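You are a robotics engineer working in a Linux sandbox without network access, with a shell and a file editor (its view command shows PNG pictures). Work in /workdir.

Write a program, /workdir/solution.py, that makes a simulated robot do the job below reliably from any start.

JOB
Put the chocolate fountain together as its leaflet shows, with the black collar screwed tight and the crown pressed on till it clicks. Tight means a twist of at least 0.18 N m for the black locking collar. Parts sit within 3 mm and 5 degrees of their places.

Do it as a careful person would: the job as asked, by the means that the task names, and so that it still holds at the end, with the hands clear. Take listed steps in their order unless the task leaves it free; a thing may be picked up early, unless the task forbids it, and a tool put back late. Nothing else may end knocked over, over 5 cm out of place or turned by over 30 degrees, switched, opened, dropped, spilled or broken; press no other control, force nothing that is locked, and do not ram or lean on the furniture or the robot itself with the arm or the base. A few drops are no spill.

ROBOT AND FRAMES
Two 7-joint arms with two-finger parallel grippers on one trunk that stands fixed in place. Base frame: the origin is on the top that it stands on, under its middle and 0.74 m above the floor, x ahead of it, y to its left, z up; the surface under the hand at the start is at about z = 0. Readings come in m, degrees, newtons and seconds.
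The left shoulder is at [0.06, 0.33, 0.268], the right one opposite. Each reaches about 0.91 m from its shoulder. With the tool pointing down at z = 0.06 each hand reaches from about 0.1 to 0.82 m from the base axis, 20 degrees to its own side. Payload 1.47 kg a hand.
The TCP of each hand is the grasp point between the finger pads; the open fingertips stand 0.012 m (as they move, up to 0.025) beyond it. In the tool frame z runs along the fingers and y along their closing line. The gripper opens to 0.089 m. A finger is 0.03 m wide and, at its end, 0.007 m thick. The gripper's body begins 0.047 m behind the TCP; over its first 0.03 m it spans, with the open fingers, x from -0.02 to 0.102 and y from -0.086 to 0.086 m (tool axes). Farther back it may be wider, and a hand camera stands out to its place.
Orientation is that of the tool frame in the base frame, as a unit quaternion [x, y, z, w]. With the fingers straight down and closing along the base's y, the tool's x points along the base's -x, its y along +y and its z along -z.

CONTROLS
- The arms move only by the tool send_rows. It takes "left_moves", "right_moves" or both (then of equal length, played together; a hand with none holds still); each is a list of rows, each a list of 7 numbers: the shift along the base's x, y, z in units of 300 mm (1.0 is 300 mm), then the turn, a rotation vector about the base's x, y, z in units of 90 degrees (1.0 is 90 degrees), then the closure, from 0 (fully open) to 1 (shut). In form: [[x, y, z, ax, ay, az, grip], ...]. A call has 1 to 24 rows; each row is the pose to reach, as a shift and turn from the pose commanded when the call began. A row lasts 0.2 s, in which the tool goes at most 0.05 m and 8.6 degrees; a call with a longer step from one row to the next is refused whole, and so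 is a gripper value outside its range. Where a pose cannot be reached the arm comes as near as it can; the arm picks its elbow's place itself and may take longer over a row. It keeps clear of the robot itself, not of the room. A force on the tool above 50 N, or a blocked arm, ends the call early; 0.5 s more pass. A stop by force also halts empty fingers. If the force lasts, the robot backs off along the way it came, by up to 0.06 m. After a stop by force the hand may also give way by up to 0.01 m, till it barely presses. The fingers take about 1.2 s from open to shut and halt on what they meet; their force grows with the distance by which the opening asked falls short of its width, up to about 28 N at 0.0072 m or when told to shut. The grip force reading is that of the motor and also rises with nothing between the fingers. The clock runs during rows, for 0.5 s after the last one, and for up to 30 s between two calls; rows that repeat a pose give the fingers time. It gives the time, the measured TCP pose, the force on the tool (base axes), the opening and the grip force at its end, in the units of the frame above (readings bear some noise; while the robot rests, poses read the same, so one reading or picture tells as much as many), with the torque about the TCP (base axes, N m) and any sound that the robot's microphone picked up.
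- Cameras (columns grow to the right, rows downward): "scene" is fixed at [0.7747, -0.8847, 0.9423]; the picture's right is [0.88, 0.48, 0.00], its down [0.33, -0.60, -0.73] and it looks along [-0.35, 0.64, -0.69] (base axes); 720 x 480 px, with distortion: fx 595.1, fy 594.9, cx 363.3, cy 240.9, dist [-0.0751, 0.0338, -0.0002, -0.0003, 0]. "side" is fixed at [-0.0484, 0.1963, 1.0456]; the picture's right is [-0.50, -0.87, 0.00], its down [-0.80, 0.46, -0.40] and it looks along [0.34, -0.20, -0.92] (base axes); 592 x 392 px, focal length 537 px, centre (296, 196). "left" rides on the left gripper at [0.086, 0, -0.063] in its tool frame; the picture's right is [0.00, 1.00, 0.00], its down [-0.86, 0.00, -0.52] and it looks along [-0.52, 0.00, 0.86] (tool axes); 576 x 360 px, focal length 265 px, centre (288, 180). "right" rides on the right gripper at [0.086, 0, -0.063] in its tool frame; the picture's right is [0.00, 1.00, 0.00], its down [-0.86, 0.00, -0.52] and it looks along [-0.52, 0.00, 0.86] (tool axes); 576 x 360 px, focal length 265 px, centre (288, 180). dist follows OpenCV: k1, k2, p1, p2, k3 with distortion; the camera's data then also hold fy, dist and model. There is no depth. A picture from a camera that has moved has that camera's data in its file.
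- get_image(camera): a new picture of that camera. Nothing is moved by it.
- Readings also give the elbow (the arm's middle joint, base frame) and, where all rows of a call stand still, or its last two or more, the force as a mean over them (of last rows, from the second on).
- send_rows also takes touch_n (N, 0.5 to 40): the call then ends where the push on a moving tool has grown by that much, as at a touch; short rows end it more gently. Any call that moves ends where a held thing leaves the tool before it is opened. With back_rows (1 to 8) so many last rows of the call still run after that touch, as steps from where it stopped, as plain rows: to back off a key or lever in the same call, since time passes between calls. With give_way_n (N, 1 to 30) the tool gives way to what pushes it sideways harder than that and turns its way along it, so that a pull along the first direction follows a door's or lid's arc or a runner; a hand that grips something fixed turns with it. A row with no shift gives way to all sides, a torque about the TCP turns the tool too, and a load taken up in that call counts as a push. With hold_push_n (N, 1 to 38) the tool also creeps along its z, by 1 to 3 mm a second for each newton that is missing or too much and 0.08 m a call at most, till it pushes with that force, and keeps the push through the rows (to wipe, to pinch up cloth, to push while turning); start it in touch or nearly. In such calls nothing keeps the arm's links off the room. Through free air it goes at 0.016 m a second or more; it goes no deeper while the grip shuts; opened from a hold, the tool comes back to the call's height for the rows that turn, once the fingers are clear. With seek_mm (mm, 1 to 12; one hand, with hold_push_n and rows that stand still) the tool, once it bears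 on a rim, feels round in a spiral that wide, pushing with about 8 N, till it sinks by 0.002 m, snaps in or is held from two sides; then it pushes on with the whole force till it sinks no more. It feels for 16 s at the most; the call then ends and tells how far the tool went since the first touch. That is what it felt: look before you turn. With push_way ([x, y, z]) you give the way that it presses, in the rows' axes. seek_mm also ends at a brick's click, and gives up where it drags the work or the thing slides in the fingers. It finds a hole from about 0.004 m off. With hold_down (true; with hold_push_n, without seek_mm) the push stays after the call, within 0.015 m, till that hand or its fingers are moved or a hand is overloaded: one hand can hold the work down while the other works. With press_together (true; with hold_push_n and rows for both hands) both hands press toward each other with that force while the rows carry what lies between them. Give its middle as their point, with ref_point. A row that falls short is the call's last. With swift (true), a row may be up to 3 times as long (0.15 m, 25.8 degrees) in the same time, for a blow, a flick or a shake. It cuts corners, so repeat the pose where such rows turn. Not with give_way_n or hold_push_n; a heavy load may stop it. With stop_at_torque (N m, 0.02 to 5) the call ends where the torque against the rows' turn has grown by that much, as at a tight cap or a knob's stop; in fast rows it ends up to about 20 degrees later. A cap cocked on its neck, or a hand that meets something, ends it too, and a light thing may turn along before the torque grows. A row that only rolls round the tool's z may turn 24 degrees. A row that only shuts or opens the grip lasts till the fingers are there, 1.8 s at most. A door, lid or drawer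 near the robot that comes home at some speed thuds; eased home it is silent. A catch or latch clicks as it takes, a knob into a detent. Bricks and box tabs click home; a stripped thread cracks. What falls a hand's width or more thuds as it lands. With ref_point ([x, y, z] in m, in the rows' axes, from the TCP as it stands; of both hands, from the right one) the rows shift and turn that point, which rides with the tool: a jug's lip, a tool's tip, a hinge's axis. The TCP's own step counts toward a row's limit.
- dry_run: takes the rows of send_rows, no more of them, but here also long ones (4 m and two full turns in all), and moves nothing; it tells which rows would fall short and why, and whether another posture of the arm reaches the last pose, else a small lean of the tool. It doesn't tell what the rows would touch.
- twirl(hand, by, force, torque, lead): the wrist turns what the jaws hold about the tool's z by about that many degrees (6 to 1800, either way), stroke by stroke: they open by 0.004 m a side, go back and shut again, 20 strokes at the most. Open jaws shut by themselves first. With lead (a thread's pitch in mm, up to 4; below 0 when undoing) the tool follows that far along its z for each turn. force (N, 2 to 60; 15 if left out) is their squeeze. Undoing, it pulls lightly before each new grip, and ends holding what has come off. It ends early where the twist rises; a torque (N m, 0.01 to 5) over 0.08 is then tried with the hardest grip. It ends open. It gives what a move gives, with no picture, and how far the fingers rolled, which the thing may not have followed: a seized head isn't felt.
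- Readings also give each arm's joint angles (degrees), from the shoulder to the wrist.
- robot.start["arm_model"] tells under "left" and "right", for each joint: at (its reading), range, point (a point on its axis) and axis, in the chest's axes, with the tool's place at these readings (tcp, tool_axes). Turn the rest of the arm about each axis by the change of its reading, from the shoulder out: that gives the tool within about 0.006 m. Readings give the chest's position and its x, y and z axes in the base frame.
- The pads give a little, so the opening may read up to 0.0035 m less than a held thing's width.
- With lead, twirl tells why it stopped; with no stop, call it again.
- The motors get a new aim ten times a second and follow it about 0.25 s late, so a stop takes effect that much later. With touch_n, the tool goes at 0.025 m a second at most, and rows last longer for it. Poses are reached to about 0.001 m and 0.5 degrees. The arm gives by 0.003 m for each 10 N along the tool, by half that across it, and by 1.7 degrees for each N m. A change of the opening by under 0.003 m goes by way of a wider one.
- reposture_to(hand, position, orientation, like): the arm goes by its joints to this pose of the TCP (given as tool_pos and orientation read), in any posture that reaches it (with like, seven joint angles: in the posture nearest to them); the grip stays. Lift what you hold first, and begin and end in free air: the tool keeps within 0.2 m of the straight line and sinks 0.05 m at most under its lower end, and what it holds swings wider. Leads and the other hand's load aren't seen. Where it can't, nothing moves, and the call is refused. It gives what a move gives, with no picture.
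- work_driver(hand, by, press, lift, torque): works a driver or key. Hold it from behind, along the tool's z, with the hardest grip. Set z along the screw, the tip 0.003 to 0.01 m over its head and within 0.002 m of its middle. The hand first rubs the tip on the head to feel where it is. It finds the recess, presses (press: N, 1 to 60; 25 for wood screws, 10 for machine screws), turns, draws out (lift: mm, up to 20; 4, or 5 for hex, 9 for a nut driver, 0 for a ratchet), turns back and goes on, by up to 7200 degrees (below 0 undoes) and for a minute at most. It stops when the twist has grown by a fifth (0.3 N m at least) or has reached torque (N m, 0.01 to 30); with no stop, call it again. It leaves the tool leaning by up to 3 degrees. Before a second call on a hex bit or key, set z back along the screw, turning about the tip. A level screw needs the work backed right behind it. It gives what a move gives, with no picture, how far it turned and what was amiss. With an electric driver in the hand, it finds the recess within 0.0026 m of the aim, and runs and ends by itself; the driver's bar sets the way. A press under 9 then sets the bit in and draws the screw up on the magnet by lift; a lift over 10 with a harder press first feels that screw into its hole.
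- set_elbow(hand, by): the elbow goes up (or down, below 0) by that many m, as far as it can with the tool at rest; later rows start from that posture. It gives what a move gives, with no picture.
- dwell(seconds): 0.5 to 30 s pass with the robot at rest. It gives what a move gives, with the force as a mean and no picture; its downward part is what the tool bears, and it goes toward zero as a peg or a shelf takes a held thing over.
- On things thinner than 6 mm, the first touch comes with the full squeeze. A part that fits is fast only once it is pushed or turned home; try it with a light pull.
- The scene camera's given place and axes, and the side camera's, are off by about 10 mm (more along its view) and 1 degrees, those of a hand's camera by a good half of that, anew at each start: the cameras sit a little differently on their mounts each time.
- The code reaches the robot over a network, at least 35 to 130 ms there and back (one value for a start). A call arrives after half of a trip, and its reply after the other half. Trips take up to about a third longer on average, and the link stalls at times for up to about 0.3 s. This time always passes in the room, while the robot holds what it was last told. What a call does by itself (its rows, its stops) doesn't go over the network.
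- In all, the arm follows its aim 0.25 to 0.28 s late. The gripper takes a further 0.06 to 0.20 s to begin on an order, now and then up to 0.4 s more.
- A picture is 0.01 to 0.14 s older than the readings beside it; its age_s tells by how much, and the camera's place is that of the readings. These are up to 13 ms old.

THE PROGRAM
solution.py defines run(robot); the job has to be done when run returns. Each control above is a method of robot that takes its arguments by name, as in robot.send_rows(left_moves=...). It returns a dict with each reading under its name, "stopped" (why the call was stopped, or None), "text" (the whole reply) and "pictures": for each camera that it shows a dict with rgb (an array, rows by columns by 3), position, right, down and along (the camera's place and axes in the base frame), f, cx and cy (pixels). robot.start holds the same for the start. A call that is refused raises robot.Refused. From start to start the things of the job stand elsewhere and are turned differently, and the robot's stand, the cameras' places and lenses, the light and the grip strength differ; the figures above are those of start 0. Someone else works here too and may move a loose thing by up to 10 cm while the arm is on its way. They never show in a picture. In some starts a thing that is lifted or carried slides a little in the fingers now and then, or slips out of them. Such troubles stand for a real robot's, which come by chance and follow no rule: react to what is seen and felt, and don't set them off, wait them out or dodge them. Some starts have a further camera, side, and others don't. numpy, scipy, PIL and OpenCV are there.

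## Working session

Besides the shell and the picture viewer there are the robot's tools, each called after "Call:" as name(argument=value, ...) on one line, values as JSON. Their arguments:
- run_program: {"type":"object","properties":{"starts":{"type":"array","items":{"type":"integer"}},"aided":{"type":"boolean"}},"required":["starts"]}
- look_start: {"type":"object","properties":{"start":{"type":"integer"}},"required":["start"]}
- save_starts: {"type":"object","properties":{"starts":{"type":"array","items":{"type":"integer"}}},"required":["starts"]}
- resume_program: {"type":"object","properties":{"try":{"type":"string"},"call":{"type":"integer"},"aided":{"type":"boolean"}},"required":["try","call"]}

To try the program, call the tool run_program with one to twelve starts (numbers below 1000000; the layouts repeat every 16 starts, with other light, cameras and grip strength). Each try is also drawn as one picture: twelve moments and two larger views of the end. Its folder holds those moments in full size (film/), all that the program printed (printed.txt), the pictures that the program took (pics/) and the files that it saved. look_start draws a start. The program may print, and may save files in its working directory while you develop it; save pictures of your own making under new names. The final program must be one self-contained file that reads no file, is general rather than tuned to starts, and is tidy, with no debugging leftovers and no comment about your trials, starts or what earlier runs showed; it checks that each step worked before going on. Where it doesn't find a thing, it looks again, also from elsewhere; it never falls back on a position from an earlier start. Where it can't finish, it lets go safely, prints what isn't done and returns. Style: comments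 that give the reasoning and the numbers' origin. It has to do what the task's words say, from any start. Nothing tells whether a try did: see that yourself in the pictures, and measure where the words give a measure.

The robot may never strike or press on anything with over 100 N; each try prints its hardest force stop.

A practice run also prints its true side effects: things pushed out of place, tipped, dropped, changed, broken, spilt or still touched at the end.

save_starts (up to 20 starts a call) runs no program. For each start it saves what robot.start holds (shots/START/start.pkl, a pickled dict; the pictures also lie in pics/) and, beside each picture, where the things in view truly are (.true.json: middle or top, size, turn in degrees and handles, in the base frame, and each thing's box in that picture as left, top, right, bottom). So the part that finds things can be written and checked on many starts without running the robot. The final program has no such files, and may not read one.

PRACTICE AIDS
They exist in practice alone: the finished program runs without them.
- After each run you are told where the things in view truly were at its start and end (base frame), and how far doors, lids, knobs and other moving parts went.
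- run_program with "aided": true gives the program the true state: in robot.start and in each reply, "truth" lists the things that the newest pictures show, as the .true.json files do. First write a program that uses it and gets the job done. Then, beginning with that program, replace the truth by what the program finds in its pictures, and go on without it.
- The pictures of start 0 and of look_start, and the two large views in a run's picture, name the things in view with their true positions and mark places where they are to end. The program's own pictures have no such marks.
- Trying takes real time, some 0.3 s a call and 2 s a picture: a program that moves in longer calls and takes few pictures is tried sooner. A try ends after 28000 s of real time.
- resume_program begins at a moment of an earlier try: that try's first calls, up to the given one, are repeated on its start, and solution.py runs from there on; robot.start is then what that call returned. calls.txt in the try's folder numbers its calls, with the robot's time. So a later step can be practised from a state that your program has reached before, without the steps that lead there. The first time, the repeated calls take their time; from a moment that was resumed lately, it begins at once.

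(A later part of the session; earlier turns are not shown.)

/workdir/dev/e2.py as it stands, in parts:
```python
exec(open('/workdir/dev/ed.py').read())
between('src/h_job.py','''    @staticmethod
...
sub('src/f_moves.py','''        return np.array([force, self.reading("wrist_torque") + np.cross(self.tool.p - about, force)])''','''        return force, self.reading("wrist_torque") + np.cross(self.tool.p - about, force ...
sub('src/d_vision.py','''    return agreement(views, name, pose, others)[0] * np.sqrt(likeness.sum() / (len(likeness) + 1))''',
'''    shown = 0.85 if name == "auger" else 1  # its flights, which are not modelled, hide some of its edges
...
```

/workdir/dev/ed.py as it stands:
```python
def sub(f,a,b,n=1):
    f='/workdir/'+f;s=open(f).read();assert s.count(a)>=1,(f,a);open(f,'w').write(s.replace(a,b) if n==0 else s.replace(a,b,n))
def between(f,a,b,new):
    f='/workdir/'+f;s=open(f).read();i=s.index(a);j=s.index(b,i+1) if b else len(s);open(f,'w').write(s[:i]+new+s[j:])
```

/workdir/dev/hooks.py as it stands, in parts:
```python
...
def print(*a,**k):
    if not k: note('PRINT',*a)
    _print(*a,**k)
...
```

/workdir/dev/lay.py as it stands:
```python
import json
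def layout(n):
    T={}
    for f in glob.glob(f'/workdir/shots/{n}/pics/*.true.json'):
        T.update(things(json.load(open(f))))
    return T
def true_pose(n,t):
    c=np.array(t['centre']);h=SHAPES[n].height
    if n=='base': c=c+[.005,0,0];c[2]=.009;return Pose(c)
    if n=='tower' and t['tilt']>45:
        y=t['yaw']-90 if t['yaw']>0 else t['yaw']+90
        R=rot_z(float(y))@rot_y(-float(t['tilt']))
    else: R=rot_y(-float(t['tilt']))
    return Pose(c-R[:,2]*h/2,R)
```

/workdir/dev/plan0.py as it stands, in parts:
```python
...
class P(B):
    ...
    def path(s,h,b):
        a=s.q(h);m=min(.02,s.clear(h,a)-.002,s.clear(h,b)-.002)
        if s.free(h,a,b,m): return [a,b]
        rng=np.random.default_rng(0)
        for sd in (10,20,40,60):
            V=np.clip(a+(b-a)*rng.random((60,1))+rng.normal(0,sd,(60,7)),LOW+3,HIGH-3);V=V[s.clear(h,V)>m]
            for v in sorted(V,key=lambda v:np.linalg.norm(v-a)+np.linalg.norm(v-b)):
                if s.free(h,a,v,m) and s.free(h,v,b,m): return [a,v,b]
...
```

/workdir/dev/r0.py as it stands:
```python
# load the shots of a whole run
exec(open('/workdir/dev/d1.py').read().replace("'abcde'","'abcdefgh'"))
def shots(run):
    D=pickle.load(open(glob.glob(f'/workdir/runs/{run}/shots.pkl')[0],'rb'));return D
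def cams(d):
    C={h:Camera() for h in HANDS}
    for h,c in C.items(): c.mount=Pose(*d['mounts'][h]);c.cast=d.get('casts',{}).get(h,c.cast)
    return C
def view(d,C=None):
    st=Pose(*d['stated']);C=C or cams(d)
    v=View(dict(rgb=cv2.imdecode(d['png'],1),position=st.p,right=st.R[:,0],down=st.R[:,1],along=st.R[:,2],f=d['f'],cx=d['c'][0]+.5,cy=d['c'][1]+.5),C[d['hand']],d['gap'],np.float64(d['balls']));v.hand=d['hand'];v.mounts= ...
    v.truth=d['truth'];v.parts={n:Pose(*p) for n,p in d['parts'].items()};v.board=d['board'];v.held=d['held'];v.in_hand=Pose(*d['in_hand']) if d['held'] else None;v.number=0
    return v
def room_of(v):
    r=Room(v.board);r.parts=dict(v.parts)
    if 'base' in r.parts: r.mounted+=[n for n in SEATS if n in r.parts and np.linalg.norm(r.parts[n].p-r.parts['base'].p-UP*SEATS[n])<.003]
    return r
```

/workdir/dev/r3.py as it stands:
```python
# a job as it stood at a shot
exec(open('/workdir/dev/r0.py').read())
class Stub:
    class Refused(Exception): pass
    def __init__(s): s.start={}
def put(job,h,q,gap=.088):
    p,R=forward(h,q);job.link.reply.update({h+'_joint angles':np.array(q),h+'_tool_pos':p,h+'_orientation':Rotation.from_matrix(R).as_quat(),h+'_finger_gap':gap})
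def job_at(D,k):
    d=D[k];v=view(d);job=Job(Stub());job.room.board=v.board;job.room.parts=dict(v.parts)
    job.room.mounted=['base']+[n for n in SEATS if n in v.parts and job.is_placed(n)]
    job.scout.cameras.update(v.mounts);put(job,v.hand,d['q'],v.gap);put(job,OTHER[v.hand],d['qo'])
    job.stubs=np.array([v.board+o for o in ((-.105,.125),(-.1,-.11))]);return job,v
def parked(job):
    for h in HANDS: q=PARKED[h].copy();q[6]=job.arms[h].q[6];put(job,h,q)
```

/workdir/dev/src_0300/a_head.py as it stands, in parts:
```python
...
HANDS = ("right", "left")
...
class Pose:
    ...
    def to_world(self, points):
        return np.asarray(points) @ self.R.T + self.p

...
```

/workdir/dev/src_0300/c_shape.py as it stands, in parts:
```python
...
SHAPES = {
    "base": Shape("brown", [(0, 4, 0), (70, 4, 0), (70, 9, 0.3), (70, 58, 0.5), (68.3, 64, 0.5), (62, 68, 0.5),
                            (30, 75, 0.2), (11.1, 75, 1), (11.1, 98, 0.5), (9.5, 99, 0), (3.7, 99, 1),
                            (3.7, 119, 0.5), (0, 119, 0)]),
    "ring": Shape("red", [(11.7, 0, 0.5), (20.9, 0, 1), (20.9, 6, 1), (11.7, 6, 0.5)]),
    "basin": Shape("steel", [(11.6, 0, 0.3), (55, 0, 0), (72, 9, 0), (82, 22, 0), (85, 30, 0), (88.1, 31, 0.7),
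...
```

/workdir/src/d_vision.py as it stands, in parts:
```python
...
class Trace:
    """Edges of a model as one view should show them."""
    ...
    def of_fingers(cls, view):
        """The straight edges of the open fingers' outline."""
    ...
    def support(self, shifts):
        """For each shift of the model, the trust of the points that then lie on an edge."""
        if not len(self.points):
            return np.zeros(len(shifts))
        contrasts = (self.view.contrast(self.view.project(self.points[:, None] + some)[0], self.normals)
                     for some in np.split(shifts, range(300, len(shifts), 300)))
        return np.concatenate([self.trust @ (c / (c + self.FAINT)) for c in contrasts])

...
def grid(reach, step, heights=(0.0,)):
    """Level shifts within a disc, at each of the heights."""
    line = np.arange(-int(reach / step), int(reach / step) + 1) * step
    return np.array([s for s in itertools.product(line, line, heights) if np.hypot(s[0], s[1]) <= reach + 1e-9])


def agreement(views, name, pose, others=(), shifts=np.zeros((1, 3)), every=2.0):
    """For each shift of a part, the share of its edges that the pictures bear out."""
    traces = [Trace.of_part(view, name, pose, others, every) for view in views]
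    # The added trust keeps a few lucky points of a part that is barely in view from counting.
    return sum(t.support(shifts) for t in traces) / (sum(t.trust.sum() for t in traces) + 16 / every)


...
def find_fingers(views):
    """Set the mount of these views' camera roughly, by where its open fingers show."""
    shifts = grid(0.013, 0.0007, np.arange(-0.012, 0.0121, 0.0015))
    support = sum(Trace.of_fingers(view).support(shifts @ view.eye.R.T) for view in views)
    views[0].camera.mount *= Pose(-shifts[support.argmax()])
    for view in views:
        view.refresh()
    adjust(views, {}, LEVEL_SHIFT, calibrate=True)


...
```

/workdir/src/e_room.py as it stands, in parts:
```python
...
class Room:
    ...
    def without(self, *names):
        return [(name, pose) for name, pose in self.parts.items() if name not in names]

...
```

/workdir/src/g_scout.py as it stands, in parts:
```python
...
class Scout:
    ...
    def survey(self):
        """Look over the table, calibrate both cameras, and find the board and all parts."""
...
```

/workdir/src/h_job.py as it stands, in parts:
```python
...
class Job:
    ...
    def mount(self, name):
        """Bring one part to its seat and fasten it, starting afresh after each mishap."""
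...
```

```bash
cd /workdir; cat dev/r2.py; cat dev/d1.py | head -40
```

```text
# r2.py run cols k shot[:name[:box]]...   draws shots with the model at the believed pose
exec(open('/workdir/dev/r0.py').read())
D=shots(sys.argv[1]);I=[];k=float(sys.argv[3])
for a in sys.argv[4:]:
    a=a.split(':');v=view(D[int(a[0])]);P=dict(v.parts)
    if v.held: P[v.held]=v.tool*v.in_hand
    tr=[Trace.of_part(v,n,P[n],[it for it in P.items() if it[0]!=n],every=5) for n in (a[1].split(',') if len(a)>1 and a[1] else []) if n in P]
    im=draw(v,tr,box=(576,360),k=int(k),gam=.8) if k>1 else draw(v,tr,k=1,gam=.8)
    im=np.ascontiguousarray(im[::-1,::-1]);cv2.putText(im,a[0],(4,14),0,.5,(0,255,255),1);I.append(im)
sheet(I,int(sys.argv[2]))
import sys;sys.path.insert(0,'/workdir/dev');from util import *
exec(src(*os.environ.get('SRC','abcde')));exec(open('/workdir/dev/x0.py').read().split('PARK=')[0]);exec(open('/workdir/dev/lay.py').read())
import time
def data(n,run='015'):
    D=pickle.load(open(glob.glob(f'/workdir/runs/{run}_start{n}/views.pkl')[0],'rb'));mounts={h:Pose() for h in HANDS};V=[]
    for d in D:
        p=dict(d['pic']);p['rgb']=cv2.imdecode(p['rgb'],1);v=View(p,d['hand'],d['gap'],np.vstack([d['balls'],FIXED_BALLS]),mounts);v.tag=d['tag'];v.truth=d['truth'];v.read=Pose(*d['read']);V.append(v)
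    return V,D[-1]['truth'],mounts
def sheet(I,cols,f='/workdir/dev/v.png'):
    I=list(I)
    while len(I)%cols: I.append(I[0]*0)
    cv2.imwrite(f,np.vstack([np.hstack(I[i:i+cols]) for i in range(0,len(I),cols)]))
def draw(v,traces,box=None,k=3,gam=.7,centre=None):
    im=cv2.resize(v.rgb[:,:,::-1],None,fx=k,fy=k,interpolation=cv2.INTER_CUBIC);im=np.uint8(255*(im/255)**gam)
    P=np.concatenate([t.pixels for t in traces]+[np.zeros((0,2))])
    for u in (P+.5)*k-.5: cv2.circle(im,tuple(np.int32(u*8)),6,(0,255,0),-1,cv2.LINE_AA,3)
    if box:
        c=(P.max(0)+P.min(0))/2 if centre is None else np.array(centre)
        c=np.int32(np.clip(c*k,[box[0]//2,box[1]//2],[576*k-box[0]//2,360*k-box[1]//2]));im=im[c[1]-box[1]//2:c[1]+box[1]//2,c[0]-box[0]//2:c[0]+box[0]//2]
    return np.ascontiguousarray(im)
def exact(T):
    b=np.array([*T['board']['centre'][:2],0]);P={}
    for n,o in (('base',(.01,0,.009)),('ring',(-.105,.125,.016)),('basin',(.055,.2,.009)),('large tier',(.075,-.175,.009)),('medium tier',(.07,-.328,.009)),('auger',(-.1,-.11,.009))):
        if np.hypot(*(np.array(T[n]['centre'])-b-o)[:2])<.01: P[n]=Pose(b+o)
    return P
def cdata(n):
    V,T,m=data(n);M=pickle.load(open('/workdir/dev/mounts.pkl','rb'))[n]
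    for h in HANDS: m[h]=Pose(*M[h])
    for v in V: v.refresh()
    return V,T,m
```

```bash
cd /workdir; grep -n "twirl" runs/030_start80/log.txt | cut -c1-400; grep -h "twirl" runs/030_start7[1-6]/log.txt | cut -c1-260; sed -n 138,156p runs/030_start80/calls.txt; python3 dev/r2.py 030_start80 2 1 28:collar,basin 29:collar,basin 30:collar,basin 31:collar,basin
```

```text
56: 326  543      . 147 twirl left {'by': 720, 'force': 15, 'torque': 0.25, 'lead': 2.0} p [384.5   2.7 128. ] F [-0.6 -0.4 -0.3] T [-1.  5. -1.] gap 54.0 {'fingers rolled': 720.0, 'strokes': 6}  
57: 367  640      . 149 twirl left {'by': 720, 'force': 15, 'torque': 0.25, 'lead': 2.0} p [384.4   1.9 135.5] F [-0.5 -0.2 -0.2] T [1. 0. 0.] gap 15.0 {'fingers rolled': 353.0, 'strokes': 5} it turns too hard, or the strokes slip, at about 0.14 N m 
133: 655 1294      . 259 twirl right {'by': 720, 'force': 15, 'torque': 0.25, 'lead': 2.0} p [386.7  -0.9 123.1] F [0.7 0.7 0.8] T [ 2. -1.  0.] gap 54.0 {'fingers rolled': 374.0, 'strokes': 5} the twist at the wrist rose to the torque asked for 
 285  454      . 132 twirl left {'by': 720, 'force': 15, 'torque': 0.25, 'lead': 2.0} p [385.3   1.9 124.6] F [ 0.4 -0.2  0.3] T [-3. -2.  5.] gap 53.2 {'fingers rolled': 720.0, 'strokes': 6}  
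 324  520      . 134 twirl left {'by': 720, 'force': 15, 'torque': 0.25, 'lead': 2.0} p [384.4   1.6 121.6] F [-1.1 -0.3 -0.2] T [0. 3. 0.] gap 51.9 {'fingers rolled': 368.0, 'strokes': 5} the twist at the wrist rose to the torque asked for 
 366  562      . 174 twirl right {'by': 720, 'force': 15, 'torque': 0.25, 'lead': 2.0} p [384.8  52.5 124.6] F [ 0.  -0.2  0.1] T [ 4.  2. -2.] gap 53.9 {'fingers rolled': 720.0, 'strokes': 6}  
 404  621      . 176 twirl right {'by': 720, 'force': 15, 'torque': 0.25, 'lead': 2.0} p [384.9  51.7 122.7] F [-0.7 -1.   0.5] T [ 0.  0. -2.] gap 53.9 {'fingers rolled': 368.0, 'strokes': 5} the twist at the wrist rose to the torque asked for 
 292  488      . 131 twirl left {'by': 720, 'force': 15, 'torque': 0.25, 'lead': 2.0} p [384.4   1.4 125.1] F [ 0.1  0.3 -0.1] T [ 1.  0. -1.] gap 53.1 {'fingers rolled': 720.0, 'strokes': 6}  
 331  554      . 133 twirl left {'by': 720, 'force': 15, 'torque': 0.25, 'lead': 2.0} p [384.9   1.7 127.2] F [-0.3 -0.6 -0.6] T [-3.  3.  1.] gap 52.1 {'fingers rolled': 344.0, 'strokes': 5} the twist at the wrist rose to the torque asked for 
 355  685      . 146 twirl left {'by': 720, 'force': 15, 'torque': 0.25, 'lead': 2.0} p [384.9   2.5 126.1] F [-0.8  0.5  0.3] T [0. 0. 1.] gap 53.0 {'fingers rolled': 720.0, 'strokes': 6}  
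 394  748      . 148 twirl left {'by': 720, 'force': 15, 'torque': 0.25, 'lead': 2.0} p [384.9   1.5 127. ] F [-0.1 -0.1  0.8] T [ 1.  0. -1.] gap 53.2 {'fingers rolled': 344.0, 'strokes': 5} the twist at the wrist rose to the torque asked for 
 438  689      . 225 twirl left {'by': 720, 'force': 15, 'torque': 0.25, 'lead': 2.0} p [384.7 -48.  126.4] F [0.2 0.2 0.3] T [-1.  0.  3.] gap 52.0 {'fingers rolled': 720.0, 'strokes': 5}  
 485  758      . 227 twirl left {'by': 720, 'force': 15, 'torque': 0.25, 'lead': 2.0} p [384.7 -47.7 123.9] F [0.6 0.6 0.5] T [ 1.  1. -1.] gap 52.1 {'fingers rolled': 364.0, 'strokes': 5} the twist at the wrist rose to the torque asked for 
 270  434      . 127 twirl left {'by': 720, 'force': 15, 'torque': 0.25, 'lead': 2.0} p [385.2   1.3 125.2] F [ 0.6 -0.4 -0.7] T [-1. -2. -1.] gap 53.9 {'fingers rolled': 720.0, 'strokes': 6}  
 309  493      . 129 twirl left {'by': 720, 'force': 15, 'torque': 0.25, 'lead': 2.0} p [384.4   1.9 123.2] F [ 0.1  0.  -0.4] T [-3.  0.  0.] gap 53.6 {'fingers rolled': 368.0, 'strokes': 5} the twist at the wrist rose to the torque asked for 
138 261.8 s reposture_to
139 263.9 s reposture_to
140 265.8 s reposture_to
141 267.7 s reposture_to
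142 269.1 s send_rows
143 269.4 s get_image
144 270.8 s send_rows
145 273.0 s send_rows
146 274.0 s send_rows
147 326.4 s twirl
148 327.4 s send_rows
149 366.8 s twirl
150 368.2 s send_rows
151 373.2 s send_rows
152 374.7 s send_rows
153 376.2 s send_rows
154 376.5 s get_image
155 379.4 s reposture_to
156 380.8 s reposture_to
```

View /workdir/dev/v.png

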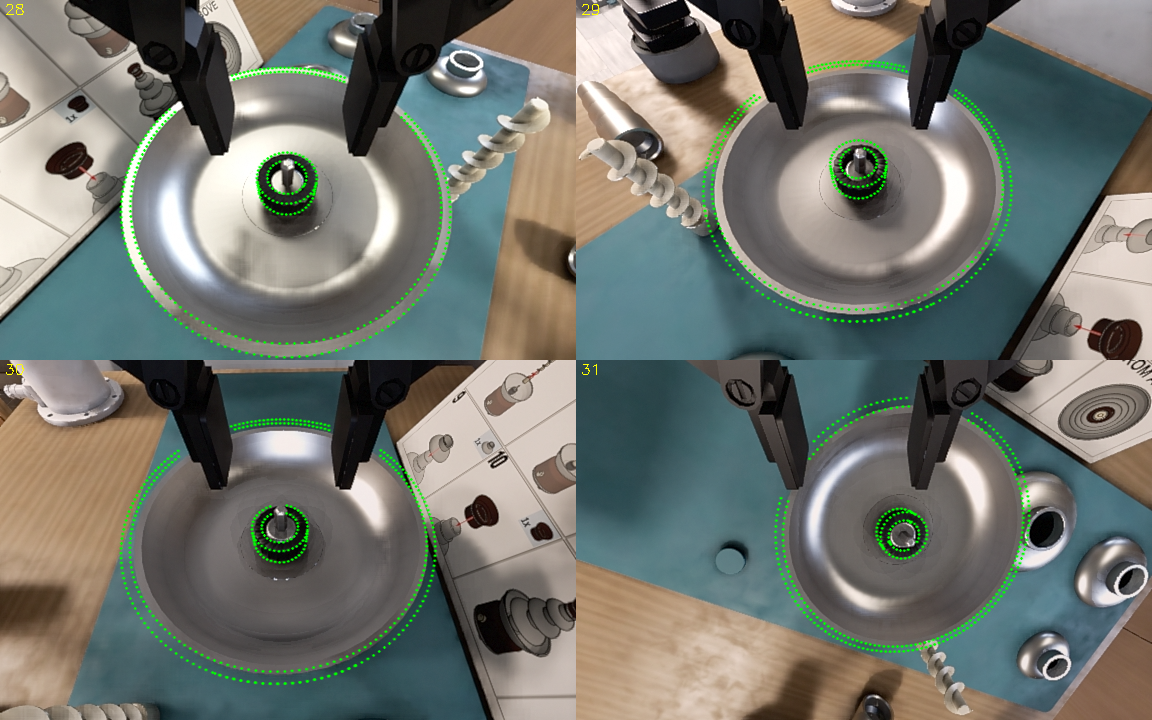

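```bash
cd /workdir; head -32 runs/030_start80/log.txt | cut -c1-330; grep -h "mounts" runs/030_*/log.txt runs/028_*/log.txt | sed 's/array//g; s/, dtype=float32//g' | cut -c1-250; cat dev/t25.py
```

```text
   0    0  survey
  66  161    inspect tower
  96  190      confirm tower #12 True m 0.52 views 4 at [  74.5 -117.4   20.3] tilt 93.7 ERR [-0.5  0.6 -0.7] dt -0
  96  190    find crown
 126  241      inspect crown
 140  257        confirm crown #19 True m 0.61 views 4 at [228.2 372.4  12. ] tilt 0.0 ERR [-2.8  4.4 -9. ] dt 0
 140  257  cpu 42 mounts [(array([-0.3,  7.1, -3.3]), array([-1.5,  3.6, -7.7]), array([-0.2, -0.8, -9.7], dtype=float32)), (array([ -2.5,  -5.2, -14.2]), array([ 7. , -5.1,  0.7]), array([  4.1,  -0.3, -10.9], dtype=float32))]
 140  257     base at [385.    2.8  68.5] tilt 0.0 ERR [-0.   0.8 -0.5] dt 0
 140  257     basin at [431.3 200.5  25.3] tilt 0.0 ERR [ 1.3 -1.5 -0.7] dt 0
 140  257     large tier at [ 450.  -169.1   24.5] tilt 0.0 ERR [-0.   3.9 -0.5] dt 0
 140  257     medium tier at [ 442.3 -321.    24. ] tilt 0.0 ERR [-2.7  5.   0. ] dt 0
 140  257     small tier at [ 298.4 -309.7   20.2] tilt 1.1 ERR [-1.6  3.3 -2.8] dt 1
 140  257     tower at [  74.5 -117.4   20.3] tilt 93.7 ERR [-0.5  0.6 -0.7] dt -0
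 140  257     auger at [ 274.1 -105.8   74.4] tilt 0.3 ERR [-0.9  2.2  1.4] dt 0
 140  257     ring at [274.  125.7  19.8] tilt 4.0 ERR [ 4.  -1.3  0.8] dt 4
 140  257     collar at [200.2  91.3  11.7] tilt 17.4 ERR [ 5.2 -0.7 -0.3] dt 0
 140  257     crown at [228.2 372.4  12. ] tilt 0.0 ERR [-2.8  4.4 -9. ] dt 0
 140  257  mount ring
 144  264    chose right cost 122 lean 0 width 41.8 open 57.8 q [ 49.  22.  16. 124. -16.  32. -28.] goal [385.    2.8  84. ] cpu 3
 154  276    confirm ring #20 True m 0.79 views 4 at [269.8 127.1  17.9] tilt 1.5 ERR [-0.2  0.1 -1.1] dt 1
 159  282    gripped gap 40.4 F [ 0.1 -0.3  0.2] grip 27.7
 166  296    carried gap 40.4 q [ 36.   2.  10. 122.  -1.  56. -29.] F [-0.2 -0.5  0. ]
 166  298    track #21 True at [384.6   2.   68.5] tilt 0.0 ERR [-0.4 -0.  -0.5] dt 0
 166  298    held ring #21 a 0.70 slide [-3.3  0.  -0.5] [ 0.8  1.8 -0. ] at [385.4  -0.7 160.1] tilt 1.7 ERR [-0.6 -1.7 -1.9] dt 1
 173  310    sank ring True off [-0.2 -0.8 20.8]
 175  315      probe off [-0.  -0.7 17.9] F [-2.  -2.5  1.9] T [-4.6  3.  -0.4]
 177  318      probe off [ 0.2 -0.6 21.2] F [-0.3 -1.1  5.3] T [-6.5  5.8 -2. ]
 179  322      probe off [-1.3 -1.7 19. ] F [ 0.7 -0.3  0.1] T [-0.1 -1.4  0.7]
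 182  328    sank ring True off [-1.2 -1.7  3. ]
 184  334    track #22 True at [384.6   2.   68.5] tilt 0.0 ERR [-0.4 -0.  -0.5] dt 0
 184  334    shows ring #22 True m 0.59 at [384.6   2.   87. ] tilt 0.0 ERR [-0.4 -0.   0. ] dt 0
 184  334  mount basin
  78  149  cpu 18 mounts [(([0.5, 7.1, 1.7]), ([ 3.8, -3.2, -0.2]), ([-3.7,  1.1,  0.5])), (([ 1.1, -0.5, -4.2]), ([ 0.4,  3.2, -4.3]), ([ 2.3, -1.2, -4.1]))]
  78  146  cpu 19 mounts [(([ 1.1, -1.2, 13.8]), ([-5.7, -5.4, -2.2]), ([-6.4,  3.8, 14.3])), (([ 1.6,  2.8, -7.4]), ([ 3.4,  4.3, 10.3]), ([ 5.4, -2.1, 12.8]))]
  93  185  cpu 28 mounts [(([ 0.5,  3.1, -9. ]), ([ 1. ,  9.5, -1. ]), ([  3.5,  -2.1, -12. ])), (([  6. ,  -3.7, -13.7]), ([-1.8,  4.4,  0.5]), ([ 4.4, -2. , -8.8]))]
  97  193  cpu 30 mounts [(([ 1.9, -3. , -3.1]), ([-4.5,  0.8, 10.5]), ([-1.4,  1.4, -0.5])), (([ -1.4,   4. , -13.2]), ([-1.8, -3.9,  0.6]), ([-0. ,  1.1, -1.1]))]
  82  167  cpu 28 mounts [(([ 3.4,  3. , 10.6]), ([  5.7,  11.6, -12.2]), ([ 1.7, -6.1, -0.4])), (([-1.3,  2.3, -0.3]), ([-17.1,   0.5,   0.3]), ([-1.2, -3.4, 20.4]))]
  80  156  cpu 20 mounts [(([-0.2,  2.8,  2.9]), ([-1.4, 10.2, -6.9]), ([ 2.8, -6.9, -1. ])), (([-1.1,  0.9, -2.7]), ([0.4, 5.4, 2.9]), ([ 0.8, -4. , 12.3]))]
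  79  157  cpu 19 mounts [(([ 2.8, -2. ,  4. ]), ([-2.5, -5.6,  9.1]), ([-1.2,  2.1, -6. ])), (([-0.6,  4.3,  8.5]), ([ 2. , -5.9, 11.6]), ([ -0. ,   1.1, -18.8]))]
  86  169  cpu 20 mounts [(([ 3.1, -2.7,  5. ]), ([ 4. , -5.8,  3. ]), ([ 0.4, -5.2,  5.8])), (([-6. ,  0.4,  7.7]), ([8.3, 3.9, 2.5]), ([ 12.7, -11.4,   3.9]))]
  84  171  cpu 26 mounts [(([-6.5,  2. , -7.1]), ([-16.7,  11.7,  -3.9]), ([-0.1, -0.1, -5.2])), (([ 4.1,  5.7, -0.5]), ([-12. ,   6.2,   2. ]), ([ 7.1, -4.4,  4.5]))]
 140  257  cpu 42 mounts [(([-0.3,  7.1, -3.3]), ([-1.5,  3.6, -7.7]), ([-0.2, -0.8, -9.7])), (([ -2.5,  -5.2, -14.2]), ([ 7. , -5.1,  0.7]), ([  4.1,  -0.3, -10.9]))]
  88  155  cpu 18 mounts [(([-2.1,  0.5, -2.1]), ([-10.6,   4. ,   0.8]), ([  3.5,  -3.2, -15.2])), (([-2.3, -3.4, -0.5]), ([7.8, 4.5, 9.5]), ([  5.7,  -4.4, -15.4]))]
  79  161  cpu 25 mounts [(([-5.4, -3.7, -9.8]), ([ 6. , -2.5, -4.2]), ([ 2.5, -0.2, -6.1])), (([ 6.7, -0.4, -4.5]), ([-1.8,  2.1,  4.7]), ([-1.3, -3. , -5. ]))]
  79  184  cpu 19 mounts [(([-4.6,  4.2,  4.4]), ([ 2.3, -4.3,  8.3]), ([-5.1,  3. ,  0.8])), (([-0.3,  1.4,  5.7]), ([ 0.3, 13.4,  0.3]), ([-2.6,  1.7, -4.7]))]
  73  172  cpu 19 mounts [(([0.4, 0.8, 1. ]), ([ 0.9, -4.2, -1.6]), ([-3.4,  1.9,  6.4])), (([ 5.6, -2.7,  2.3]), ([-8.9, -2.5,  3.8]), ([-3.3,  1.7,  9.4]))]
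  82  176  cpu 21 mounts [(([-0.2, -3.9,  2.4]), ([14.3, -0.4, -3.5]), ([ 0.7, -1.5,  7.7])), (([1.2, 1.3, 6.3]), ([ 1.2, -3. , -5.3]), ([ 2.4, -2.7,  5.7]))]
  80  183  cpu 19 mounts [(([-3. ,  2.7, 12.5]), ([-6.3, -5.5, -4.7]), ([-1.9, -1.1,  9.9])), (([-0.9, -2.4,  9.2]), ([ -3.2,   1.7, -13.2]), ([13.5, -9.2,  8.5]))]
  85  198  cpu 28 mounts [(([-5.2, -0.1,  2. ]), ([ -1.4,  -6.5, -16.3]), ([ 3.6, -5.4,  2.5])), (([ 0. , -2.4, -2.6]), ([-14.7,  -5.1,  -6.5]), ([ 3. , -4.9, 10.2]))]
  79  178  cpu 20 mounts [(([-1.6,  1.4, -1.1]), ([ 5.6,  4.1, -9.2]), ([ 1.5, -1.4, -5.1])), (([2.9, 2.6, 3.9]), ([-4.3,  2.5, -7.9]), ([ 1.7, -0.8, -2.5]))]
  85  177  cpu 21 mounts [(([ -5.4,   3.1, -10.5]), ([-6.7,  3.9,  0.9]), ([ 1.8, -1.6,  3.3])), (([-4. , -4.9, 13.4]), ([-7.5,  1.5, -1.9]), ([ 6.9, -1.2,  9.2]))]
  82  177  cpu 28 mounts [(([ 6.1, -0.6,  2.4]), ([-2. ,  2.9,  3.8]), ([-1.1,  4.1, -1.5])), (([-5.2,  0.2, -9.8]), ([-2. ,  5.8,  6.7]), ([-0.1,  3. , -3.1]))]
  99  220  cpu 30 mounts [(([-1.5,  1.3, -5.6]), ([1.6, 0.8, 1. ]), ([ 2. , -2.4,  2.8])), (([-2.4,  2.3, -2.5]), ([ 5.2, -0.6, -1.2]), ([ 3.4, -1.3,  2.5]))]
  79  160  cpu 21 mounts [(([-2.9, -1.1,  2.9]), ([16.9, -2.5, -2. ]), ([1.3, 4.1, 6.9])), (([-0.3,  3.1,  1.8]), ([-6. ,  3.9, 13. ]), ([ 4.2,  4.3, 10.8]))]
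  77  178  cpu 20 mounts [(([-1.4,  1.6,  8.6]), ([-8.2, -2.5, -9.6]), ([ 4.3, -4.8, 15.5])), (([ 2.6,  3.5, -9.7]), ([ 1.5, -4.5,  7.5]), ([ 3.6, -4.1, 13. ]))]
  78  178  cpu 20 mounts [(([3.5, 4. , 3.2]), ([ 8.5,  1. , -3.2]), ([ 2.5, -2.9,  9.6])), (([-7.9,  5.1, -6.1]), ([-1.6, -6.3, -3.5]), ([ 5.2, -6. ,  7. ]))]
# replay the survey's search on all recorded starts: rank of the true candidate, its score, and the best wrong score
exec(open('/workdir/dev/r3.py').read())
runs={}
for f in sorted(glob.glob('/workdir/runs/*/shots.pkl')): runs[int(f.split('/')[-2].split('start')[1])]=f.split('/')[-2]
keys=sorted(runs)[int(sys.argv[1])::int(sys.argv[2])] if len(sys.argv)<4 else map(int,sys.argv[3:])
for key in keys:
    D=shots(runs[key])
    if len(D)<13: continue
    job,v=job_at(D,12);V=[view(d,v.mounts) for d in D[:12]];room=job.room;T=D[11]['truth'];room.parts={'base':room.parts['base']};out=[];t0=time.time()
    if 'balance' in globals(): balance(V[:6],room.board)
    real=ColourMap.places
    for n in SEARCH_ORDER:
        P=[]
        def places(s,*a): P.extend(real(s,*a));return P
        ColourMap.places=places
        f=search(V,n,attitudes_of(n)[0],room);ColourMap.places=real
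        E=lambda p:np.linalg.norm(p.to_world(SHAPES[n].middle)-T[n]['centre'])*1000
        rank=[i for i,p in enumerate(P) if E(p)<22];good=[s for s,p in f if E(p)<5];bad=[s for s,p in f if E(p)>=5]
        out.append('%s %s %s%s'%(n[:3],rank[0] if rank else '-','%.2f'%good[0] if good else 'MISS%s'%((f[0][1].to_world(SHAPES[n].middle)-T[n]['centre'])*1000).round() if f else 'NONE','(%.2f)'%bad[0] if bad and bad[0]>.35 else ''))
        room.parts[n]=true_pose(n,T[n]) if not good else [p for s,p in f if E(p)<5][0]
    print(key,' | '.join(out),'%.0fs'%(time.time()-t0),flush=True)
```

```bash
cd /workdir; cat dev/par.sh; cat > dev/t34.py <<'EOF'
# replay the calibration on recorded surveys
exec(open('/workdir/dev/r3.py').read())
runs={}
for f in sorted(glob.glob('/workdir/runs/*/shots.pkl')):
    if int(f.split('/')[-2][:3])>=20 and os.path.getsize(f)>4e6: runs.setdefault(int(f.split('/')[-2].split('start')[1]),f.split('/')[-2])
keys=sorted(runs)[int(sys.argv[1])::int(sys.argv[2])] if sys.argv[1]!='k' else map(int,sys.argv[2:])
class Done(Exception): pass
for key in keys:
    D=shots(runs[key])
    if len(D)<13 or [d['hand'] for d in D[:12]]!=['left']*3+['right']*6+['left']*3: continue
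    job=Job(Stub());S=job.scout;it=iter(D[:12]);V=[];t0=time.process_time()
    def look(*a,**k): V.append(view(next(it),S.cameras));return V[-1]
    S.look=look;cal=S.calibrate
    def c(views): cal(views);raise Done
    S.calibrate=c
    try: S.survey()
    except Done: pass
    T=D[11]['truth'];P=job.room.parts;out=[]
    for h in HANDS:
        own=[v for v in V if v.hand==h]
        out.append('%s z %5.1f (%5.1f) dxy %.1f base %.2f basin %.2f fing %.2f'%(h[0],S.cameras[h].mount.p[2]*1000,D[12]['mounts'][h][0][2]*1000,1000*np.linalg.norm(S.cameras[h].mount.p[:2]-D[12]['mounts'][h][0][:2]),agreement(own[3:],'base',P['base'],job.room.without('base'))[0],agreement(own,'basin',P['basin'],job.room.without('basin'))[0] if 'basin' in P else 0,np.mean([Trace.of_fingers(v).support(np.zeros((1,3)))[0]/80 for v in own])))
    e=max(np.linalg.norm((P[n].to_world(SHAPES[n].middle)-T[n]['centre'])[:2]) for n in P if n!='base' and n in T)*1000
    print(key,' | '.join(out),'| err %.1f'%e,'%.0fs'%(time.process_time()-t0),flush=True)
EOF
timeout 570 dev/par.sh dev/t34.py "0 2" "1 2" | sort -n > dev/cal0.txt; cat dev/cal0.txt
```

```text
#!/bin/bash
# par.sh script list1 list2
export OMP_NUM_THREADS=1 OPENBLAS_NUM_THREADS=1
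cd /workdir; python3 $1 $2 > /tmp/a.txt 2>&1 & python3 $1 $3 > /tmp/b.txt 2>&1; wait; cat /tmp/a.txt /tmp/b.txt
1 r z   3.6 (  3.6) dxy 0.0 base 0.75 basin 0.88 fing 0.91 | l z   4.1 (  4.1) dxy 0.0 base 0.75 basin 0.86 fing 0.79 | err 0.8 7s
2 r z  -8.0 ( -8.0) dxy 0.0 base 0.74 basin 0.83 fing 0.92 | l z  -4.6 ( -4.6) dxy 0.0 base 0.74 basin 0.81 fing 0.86 | err 1.5 7s
3 r z  -1.4 ( -1.4) dxy 0.0 base 0.74 basin 0.86 fing 0.93 | l z  -3.9 ( -3.9) dxy 0.0 base 0.76 basin 0.84 fing 0.89 | err 1.0 7s
4 r z   0.3 (  0.3) dxy 0.0 base 0.72 basin 0.81 fing 0.91 | l z   7.5 (  7.5) dxy 0.0 base 0.72 basin 0.82 fing 0.83 | err 0.9 7s
5 r z  -1.1 ( -1.1) dxy 0.1 base 0.73 basin 0.82 fing 0.92 | l z  -3.9 ( -3.9) dxy 0.0 base 0.74 basin 0.85 fing 0.88 | err 1.1 7s
6 r z  -9.0 ( -9.0) dxy 0.0 base 0.74 basin 0.85 fing 0.90 | l z  -4.5 ( -4.5) dxy 0.0 base 0.73 basin 0.80 fing 0.85 | err 0.7 6s
7 r z  -5.0 ( -5.0) dxy 0.0 base 0.71 basin 0.86 fing 0.89 | l z  -8.1 ( -8.1) dxy 0.0 base 0.72 basin 0.85 fing 0.87 | err 0.8 7s
8 r z  -6.2 ( -6.2) dxy 0.0 base 0.77 basin 0.89 fing 0.91 | l z  -2.1 ( -2.1) dxy 0.0 base 0.75 basin 0.87 fing 0.84 | err 0.6 8s
9 r z  -4.3 ( -4.3) dxy 0.0 base 0.75 basin 0.84 fing 0.92 | l z   1.2 (  1.2) dxy 0.0 base 0.76 basin 0.86 fing 0.88 | err 0.5 7s
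10 r z   7.4 (  7.4) dxy 0.0 base 0.73 basin 0.82 fing 0.85 | l z   5.0 (  5.0) dxy 0.0 base 0.75 basin 0.86 fing 0.92 | err 0.4 7s
14 r z  -7.1 ( -7.1) dxy 0.0 base 0.75 basin 0.81 fing 0.90 | l z  -8.9 ( -8.9) dxy 0.0 base 0.77 basin 0.84 fing 0.92 | err 0.8 7s
16 r z -11.7 (-11.6) dxy 0.4 base 0.72 basin 0.80 fing 0.92 | l z   3.4 (  3.4) dxy 0.0 base 0.76 basin 0.82 fing 0.89 | err 0.7 7s
17 r z  -9.7 ( -9.7) dxy 0.0 base 0.70 basin 0.84 fing 0.90 | l z  -2.1 ( -2.1) dxy 0.0 base 0.76 basin 0.86 fing 0.90 | err 1.0 7s
22 r z -11.9 (-11.9) dxy 0.0 base 0.70 basin 0.80 fing 0.87 | l z -11.9 (-11.9) dxy 0.0 base 0.73 basin 0.84 fing 0.89 | err 1.0 8s
23 r z   1.8 (  1.8) dxy 0.0 base 0.74 basin 0.82 fing 0.89 | l z  -2.1 ( -2.1) dxy 0.0 base 0.76 basin 0.87 fing 0.93 | err 1.1 7s
24 r z   7.0 (  7.0) dxy 0.0 base 0.75 basin 0.84 fing 0.91 | l z   7.8 (  7.8) dxy 0.0 base 0.74 basin 0.84 fing 0.87 | err 0.8 7s
27 r z   0.5 (  0.5) dxy 0.0 base 0.73 basin 0.78 fing 0.92 | l z   0.3 (  0.3) dxy 0.0 base 0.76 basin 0.83 fing 0.89 | err 0.9 7s
28 r z   6.2 (  6.2) dxy 0.0 base 0.76 basin 0.88 fing 0.88 | l z   6.9 (  6.9) dxy 0.0 base 0.75 basin 0.84 fing 0.83 | err 1.1 7s
29 r z  -8.6 ( -8.6) dxy 0.0 base 0.76 basin 0.87 fing 0.92 | l z   0.0 (  0.0) dxy 0.0 base 0.70 basin 0.82 fing 0.85 | err 1.7 7s
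30 r z   8.0 (  8.0) dxy 0.0 base 0.73 basin 0.86 fing 0.86 | l z   4.7 (  4.7) dxy 0.0 base 0.76 basin 0.87 fing 0.90 | err 1.3 7s
31 r z  -2.0 ( -2.0) dxy 0.0 base 0.76 basin 0.87 fing 0.91 | l z  -0.3 ( -0.3) dxy 0.0 base 0.75 basin 0.88 fing 0.87 | err 1.1 7s
32 r z   4.2 (  4.2) dxy 0.1 base 0.73 basin 0.86 fing 0.89 | l z   5.2 (  5.2) dxy 0.0 base 0.73 basin 0.84 fing 0.82 | err 4.5 6s
34 r z   4.2 (  4.2) dxy 0.0 base 0.71 basin 0.78 fing 0.86 | l z  -6.4 ( -6.4) dxy 0.0 base 0.74 basin 0.84 fing 0.89 | err 0.6 7s
35 r z  -7.7 ( -7.7) dxy 0.0 base 0.75 basin 0.88 fing 0.92 | l z   4.9 (  4.9) dxy 0.0 base 0.73 basin 0.84 fing 0.90 | err 0.8 7s
36 r z  11.0 ( 11.0) dxy 0.0 base 0.67 basin 0.67 fing 0.62 | l z  -4.7 ( -4.7) dxy 0.0 base 0.76 basin 0.88 fing 0.89 | err 1.4 7s
37 r z   7.9 (  7.9) dxy 0.0 base 0.73 basin 0.81 fing 0.87 | l z   6.8 (  6.8) dxy 0.0 base 0.76 basin 0.85 fing 0.89 | err 1.5 7s
38 r z  12.4 ( 12.4) dxy 0.0 base 0.72 basin 0.80 fing 0.83 | l z   8.9 (  8.9) dxy 0.0 base 0.76 basin 0.85 fing 0.86 | err 2.2 6s
39 r z  -6.0 ( -6.0) dxy 0.0 base 0.73 basin 0.83 fing 0.92 | l z   0.3 (  0.3) dxy 0.0 base 0.74 basin 0.78 fing 0.90 | err 1.0 6s
40 r z   0.3 (  0.3) dxy 0.0 base 0.75 basin 0.83 fing 0.91 | l z  -0.0 ( -0.0) dxy 0.0 base 0.77 basin 0.87 fing 0.90 | err 0.5 7s
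41 r z -11.3 (-11.3) dxy 0.0 base 0.75 basin 0.88 fing 0.90 | l z   9.0 (  9.0) dxy 0.0 base 0.74 basin 0.86 fing 0.82 | err 1.1 7s
42 r z   7.8 (  7.8) dxy 0.0 base 0.74 basin 0.87 fing 0.85 | l z  -6.5 ( -6.5) dxy 0.0 base 0.70 basin 0.85 fing 0.85 | err 0.5 6s
43 r z   3.4 (  3.4) dxy 0.0 base 0.73 basin 0.85 fing 0.91 | l z  11.6 ( 11.6) dxy 0.0 base 0.65 basin 0.83 fing 0.56 | err 1.5 7s
44 r z   4.1 (  4.1) dxy 0.0 base 0.72 basin 0.83 fing 0.80 | l z  -8.0 ( -8.0) dxy 0.0 base 0.73 basin 0.86 fing 0.88 | err 0.8 7s
45 r z   1.6 (  1.6) dxy 0.0 base 0.75 basin 0.82 fing 0.90 | l z  -5.2 ( -5.2) dxy 0.0 base 0.73 basin 0.77 fing 0.90 | err 1.1 7s
46 r z  -2.1 ( -2.1) dxy 0.0 base 0.72 basin 0.79 fing 0.89 | l z  -8.1 ( -8.1) dxy 0.0 base 0.75 basin 0.81 fing 0.91 | err 0.7 6s
47 r z  -5.6 ( -5.6) dxy 0.0 base 0.73 basin 0.77 fing 0.90 | l z  -2.7 ( -2.7) dxy 0.0 base 0.73 basin 0.80 fing 0.87 | err 1.4 6s
48 r z   6.9 (  6.9) dxy 0.0 base 0.74 basin 0.77 fing 0.86 | l z   7.3 (  7.3) dxy 0.0 base 0.75 basin 0.78 fing 0.84 | err 1.4 6s
49 r z  -5.1 ( -5.1) dxy 0.0 base 0.70 basin 0.87 fing 0.87 | l z   4.6 (  4.6) dxy 0.0 base 0.73 basin 0.85 fing 0.88 | err 0.9 7s
50 r z  -8.2 ( -8.2) dxy 0.0 base 0.72 basin 0.81 fing 0.89 | l z  -4.0 ( -4.0) dxy 0.0 base 0.76 basin 0.86 fing 0.88 | err 2.4 7s
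51 r z   3.5 (  3.5) dxy 0.0 base 0.73 basin 0.85 fing 0.88 | l z  -6.2 ( -6.2) dxy 0.0 base 0.75 basin 0.86 fing 0.91 | err 0.7 6s
52 r z  -4.3 ( -4.3) dxy 0.0 base 0.72 basin 0.82 fing 0.90 | l z   8.3 (  8.3) dxy 0.0 base 0.76 basin 0.81 fing 0.87 | err 1.8 7s
53 r z  -4.4 ( -4.4) dxy 0.0 base 0.73 basin 0.82 fing 0.91 | l z   1.9 (  1.9) dxy 0.0 base 0.75 basin 0.83 fing 0.91 | err 0.9 7s
54 r z   8.6 (  8.6) dxy 0.0 base 0.75 basin 0.80 fing 0.90 | l z  -0.3 ( -0.3) dxy 0.0 base 0.75 basin 0.83 fing 0.89 | err 1.5 8s
55 r z  -3.3 ( -3.3) dxy 0.0 base 0.75 basin 0.78 fing 0.92 | l z   3.9 (  3.9) dxy 0.0 base 0.75 basin 0.82 fing 0.88 | err 0.8 7s
56 r z   4.4 (  4.4) dxy 0.0 base 0.74 basin 0.86 fing 0.92 | l z   5.7 (  5.7) dxy 0.0 base 0.74 basin 0.83 fing 0.86 | err 0.9 7s
57 r z -11.9 (-11.9) dxy 0.0 base 0.70 basin 0.68 fing 0.88 | l z  12.2 ( 12.2) dxy 0.0 base 0.64 basin 0.77 fing 0.59 | err 2.8 7s
58 r z -13.6 (-13.6) dxy 0.0 base 0.73 basin 0.85 fing 0.89 | l z   0.7 (  0.7) dxy 0.0 base 0.72 basin 0.86 fing 0.86 | err 1.3 6s
59 r z  -1.4 ( -1.4) dxy 0.0 base 0.73 basin 0.83 fing 0.92 | l z  -8.9 ( -8.9) dxy 0.0 base 0.76 basin 0.87 fing 0.92 | err 1.4 7s
60 r z   1.0 (  1.0) dxy 0.0 base 0.74 basin 0.82 fing 0.92 | l z   2.3 (  2.3) dxy 0.0 base 0.75 basin 0.84 fing 0.89 | err 0.7 7s
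61 r z   2.4 (  2.4) dxy 0.0 base 0.73 basin 0.84 fing 0.83 | l z   6.3 (  6.3) dxy 0.0 base 0.76 basin 0.86 fing 0.87 | err 0.7 7s
62 r z  12.5 ( 12.5) dxy 0.0 base 0.73 basin 0.87 fing 0.86 | l z   9.2 (  9.2) dxy 0.0 base 0.76 basin 0.87 fing 0.83 | err 1.2 7s
63 r z   2.0 (  2.0) dxy 0.0 base 0.72 basin 0.79 fing 0.90 | l z  -2.6 ( -2.6) dxy 0.0 base 0.73 basin 0.79 fing 0.90 | err 0.5 7s
64 r z  -1.1 ( -1.1) dxy 0.0 base 0.73 basin 0.77 fing 0.90 | l z   3.9 (  3.9) dxy 0.0 base 0.77 basin 0.85 fing 0.90 | err 1.7 8s
65 r z -10.5 (-10.5) dxy 0.0 base 0.72 basin 0.85 fing 0.90 | l z  13.4 ( 13.4) dxy 0.0 base 0.75 basin 0.86 fing 0.80 | err 1.4 8s
66 r z   2.4 (  2.4) dxy 0.0 base 0.72 basin 0.83 fing 0.86 | l z  -9.8 ( -9.8) dxy 0.0 base 0.70 basin 0.84 fing 0.87 | err 2.4 7s
67 r z  -5.6 ( -5.6) dxy 0.0 base 0.75 basin 0.80 fing 0.90 | l z  -2.5 ( -2.5) dxy 0.0 base 0.73 basin 0.80 fing 0.91 | err 0.5 7s
68 r z   2.9 (  2.9) dxy 0.0 base 0.73 basin 0.85 fing 0.86 | l z   1.8 (  1.8) dxy 0.0 base 0.73 basin 0.86 fing 0.88 | err 0.9 8s
69 r z   8.6 (  8.6) dxy 0.0 base 0.72 basin 0.82 fing 0.89 | l z  -9.7 ( -9.7) dxy 0.0 base 0.74 basin 0.86 fing 0.89 | err 1.2 7s
70 r z   3.2 (  3.2) dxy 0.0 base 0.73 basin 0.83 fing 0.93 | l z  -6.1 ( -6.1) dxy 0.0 base 0.75 basin 0.81 fing 0.90 | err 0.5 7s
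71 r z   1.7 (  1.7) dxy 0.0 base 0.73 basin 0.81 fing 0.89 | l z  -4.2 ( -4.2) dxy 0.0 base 0.75 basin 0.83 fing 0.91 | err 1.3 7s
72 r z  13.8 ( 13.8) dxy 0.0 base 0.75 basin 0.87 fing 0.83 | l z  -7.4 ( -7.4) dxy 0.0 base 0.73 basin 0.83 fing 0.88 | err 0.8 7s
73 r z  -9.0 ( -9.0) dxy 0.0 base 0.72 basin 0.78 fing 0.89 | l z -13.7 (-13.7) dxy 0.0 base 0.72 basin 0.69 fing 0.87 | err 4.9 7s
74 r z  -3.1 ( -3.1) dxy 0.0 base 0.70 basin 0.81 fing 0.87 | l z -13.2 (-13.2) dxy 0.0 base 0.65 basin 0.70 fing 0.87 | err 6.9 7s
75 r z  10.6 ( 10.6) dxy 0.0 base 0.66 basin 0.72 fing 0.59 | l z  -0.3 ( -0.3) dxy 0.0 base 0.76 basin 0.87 fing 0.89 | err 1.4 8s
76 r z   2.9 (  2.9) dxy 0.0 base 0.73 basin 0.80 fing 0.89 | l z  -2.7 ( -2.7) dxy 0.0 base 0.78 basin 0.88 fing 0.92 | err 2.2 7s
77 r z   4.0 (  4.0) dxy 0.0 base 0.72 basin 0.82 fing 0.85 | l z   8.5 (  8.5) dxy 0.0 base 0.74 basin 0.83 fing 0.87 | err 1.1 7s
78 r z   5.0 (  5.0) dxy 0.0 base 0.73 basin 0.85 fing 0.83 | l z   7.7 (  7.7) dxy 0.0 base 0.73 basin 0.83 fing 0.84 | err 1.8 7s
79 r z  -7.1 ( -7.1) dxy 0.0 base 0.72 basin 0.83 fing 0.89 | l z  -0.5 ( -0.5) dxy 0.0 base 0.75 basin 0.87 fing 0.91 | err 0.7 7s
80 r z  -3.3 ( -3.3) dxy 0.0 base 0.74 basin 0.68 fing 0.89 | l z -14.2 (-14.2) dxy 0.0 base 0.63 basin 0.66 fing 0.91 | err 5.7 7s
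81 r z  -2.1 ( -2.1) dxy 0.0 base 0.72 basin 0.83 fing 0.85 | l z  -0.5 ( -0.5) dxy 0.0 base 0.74 basin 0.83 fing 0.87 | err 2.7 8s
82 r z  -9.8 ( -9.8) dxy 0.0 base 0.73 basin 0.86 fing 0.89 | l z  -4.5 ( -4.5) dxy 0.0 base 0.75 basin 0.87 fing 0.88 | err 2.1 7s
```

```bash
cd /workdir; cat > /tmp/e.py <<'EOF'
exec(open('/workdir/dev/ed.py').read())
sub('src/d_vision.py','''    shifts = grid(0.013, 0.0007, np.arange(-0.012, 0.0121, 0.0015))
''','''    shifts = grid(0.016, 0.0007, np.arange(-0.03, 0.0301, 0.0015))  # four times the mount's usual error
''')
EOF
python3 /tmp/e.py; timeout 570 dev/par.sh dev/t34.py "0 2" "1 2" | sort -n > dev/cal1.txt; awk '{print}' dev/cal1.txt | python3 -c "
import sys,re
for l in sys.stdin:
    n=[float(x) for x in re.findall(r'-?\d+\.\d+',l)]
    if len(n)<13 or abs(n[0]-n[1])>.5 or abs(n[6]-n[7])>.5 or min(n[3],n[9])<.7 or min(n[5],n[11])<.8 or n[12]>2: print(l,end='')
"; wc -l dev/cal1.txt
```

```text
1 r z   3.6 (  3.6) dxy 0.0 base 0.75 basin 0.88 fing 0.91 | l z   4.1 (  4.1) dxy 0.0 base 0.75 basin 0.86 fing 0.79 | err 0.8 11s
32 r z   4.2 (  4.2) dxy 0.1 base 0.73 basin 0.86 fing 0.89 | l z   5.2 (  5.2) dxy 0.0 base 0.73 basin 0.84 fing 0.82 | err 4.5 8s
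36 r z  15.1 ( 11.0) dxy 3.6 base 0.74 basin 0.84 fing 0.86 | l z  -4.7 ( -4.7) dxy 0.1 base 0.76 basin 0.88 fing 0.89 | err 1.0 9s
38 r z  12.4 ( 12.4) dxy 0.0 base 0.72 basin 0.80 fing 0.83 | l z   8.9 (  8.9) dxy 0.0 base 0.76 basin 0.85 fing 0.86 | err 2.2 9s
43 r z   3.4 (  3.4) dxy 0.4 base 0.72 basin 0.83 fing 0.91 | l z  15.3 ( 11.6) dxy 2.9 base 0.76 basin 0.88 fing 0.86 | err 1.3 10s
50 r z  -8.2 ( -8.2) dxy 0.0 base 0.72 basin 0.81 fing 0.89 | l z  -4.0 ( -4.0) dxy 0.0 base 0.76 basin 0.86 fing 0.88 | err 2.4 9s
57 r z -11.7 (-11.9) dxy 0.3 base 0.75 basin 0.80 fing 0.88 | l z  16.1 ( 12.2) dxy 3.7 base 0.74 basin 0.82 fing 0.83 | err 1.2 9s
66 r z   2.4 (  2.4) dxy 0.0 base 0.72 basin 0.83 fing 0.86 | l z  -9.8 ( -9.8) dxy 0.0 base 0.70 basin 0.84 fing 0.87 | err 2.4 10s
73 r z  -9.0 ( -9.0) dxy 0.0 base 0.72 basin 0.78 fing 0.89 | l z -13.7 (-13.7) dxy 0.0 base 0.72 basin 0.69 fing 0.87 | err 4.9 10s
74 r z  -3.1 ( -3.1) dxy 0.0 base 0.70 basin 0.81 fing 0.87 | l z -13.2 (-13.2) dxy 0.0 base 0.65 basin 0.70 fing 0.87 | err 6.8 10s
75 r z  14.8 ( 10.6) dxy 3.3 base 0.70 basin 0.84 fing 0.86 | l z  -0.3 ( -0.3) dxy 0.1 base 0.75 basin 0.87 fing 0.89 | err 1.0 10s
76 r z   2.9 (  2.9) dxy 0.0 base 0.73 basin 0.80 fing 0.89 | l z  -2.7 ( -2.7) dxy 0.0 base 0.78 basin 0.88 fing 0.92 | err 2.2 11s
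80 r z  -3.3 ( -3.3) dxy 0.0 base 0.74 basin 0.68 fing 0.89 | l z -14.2 (-14.2) dxy 0.0 base 0.63 basin 0.66 fing 0.91 | err 5.7 10s
81 r z  -2.1 ( -2.1) dxy 0.0 base 0.72 basin 0.83 fing 0.85 | l z  -0.5 ( -0.5) dxy 0.0 base 0.74 basin 0.83 fing 0.87 | err 2.7 9s
82 r z  -9.8 ( -9.8) dxy 0.0 base 0.73 basin 0.86 fing 0.89 | l z  -4.5 ( -4.5) dxy 0.0 base 0.75 basin 0.87 fing 0.88 | err 2.1 9s
71 dev/cal1.txt
```

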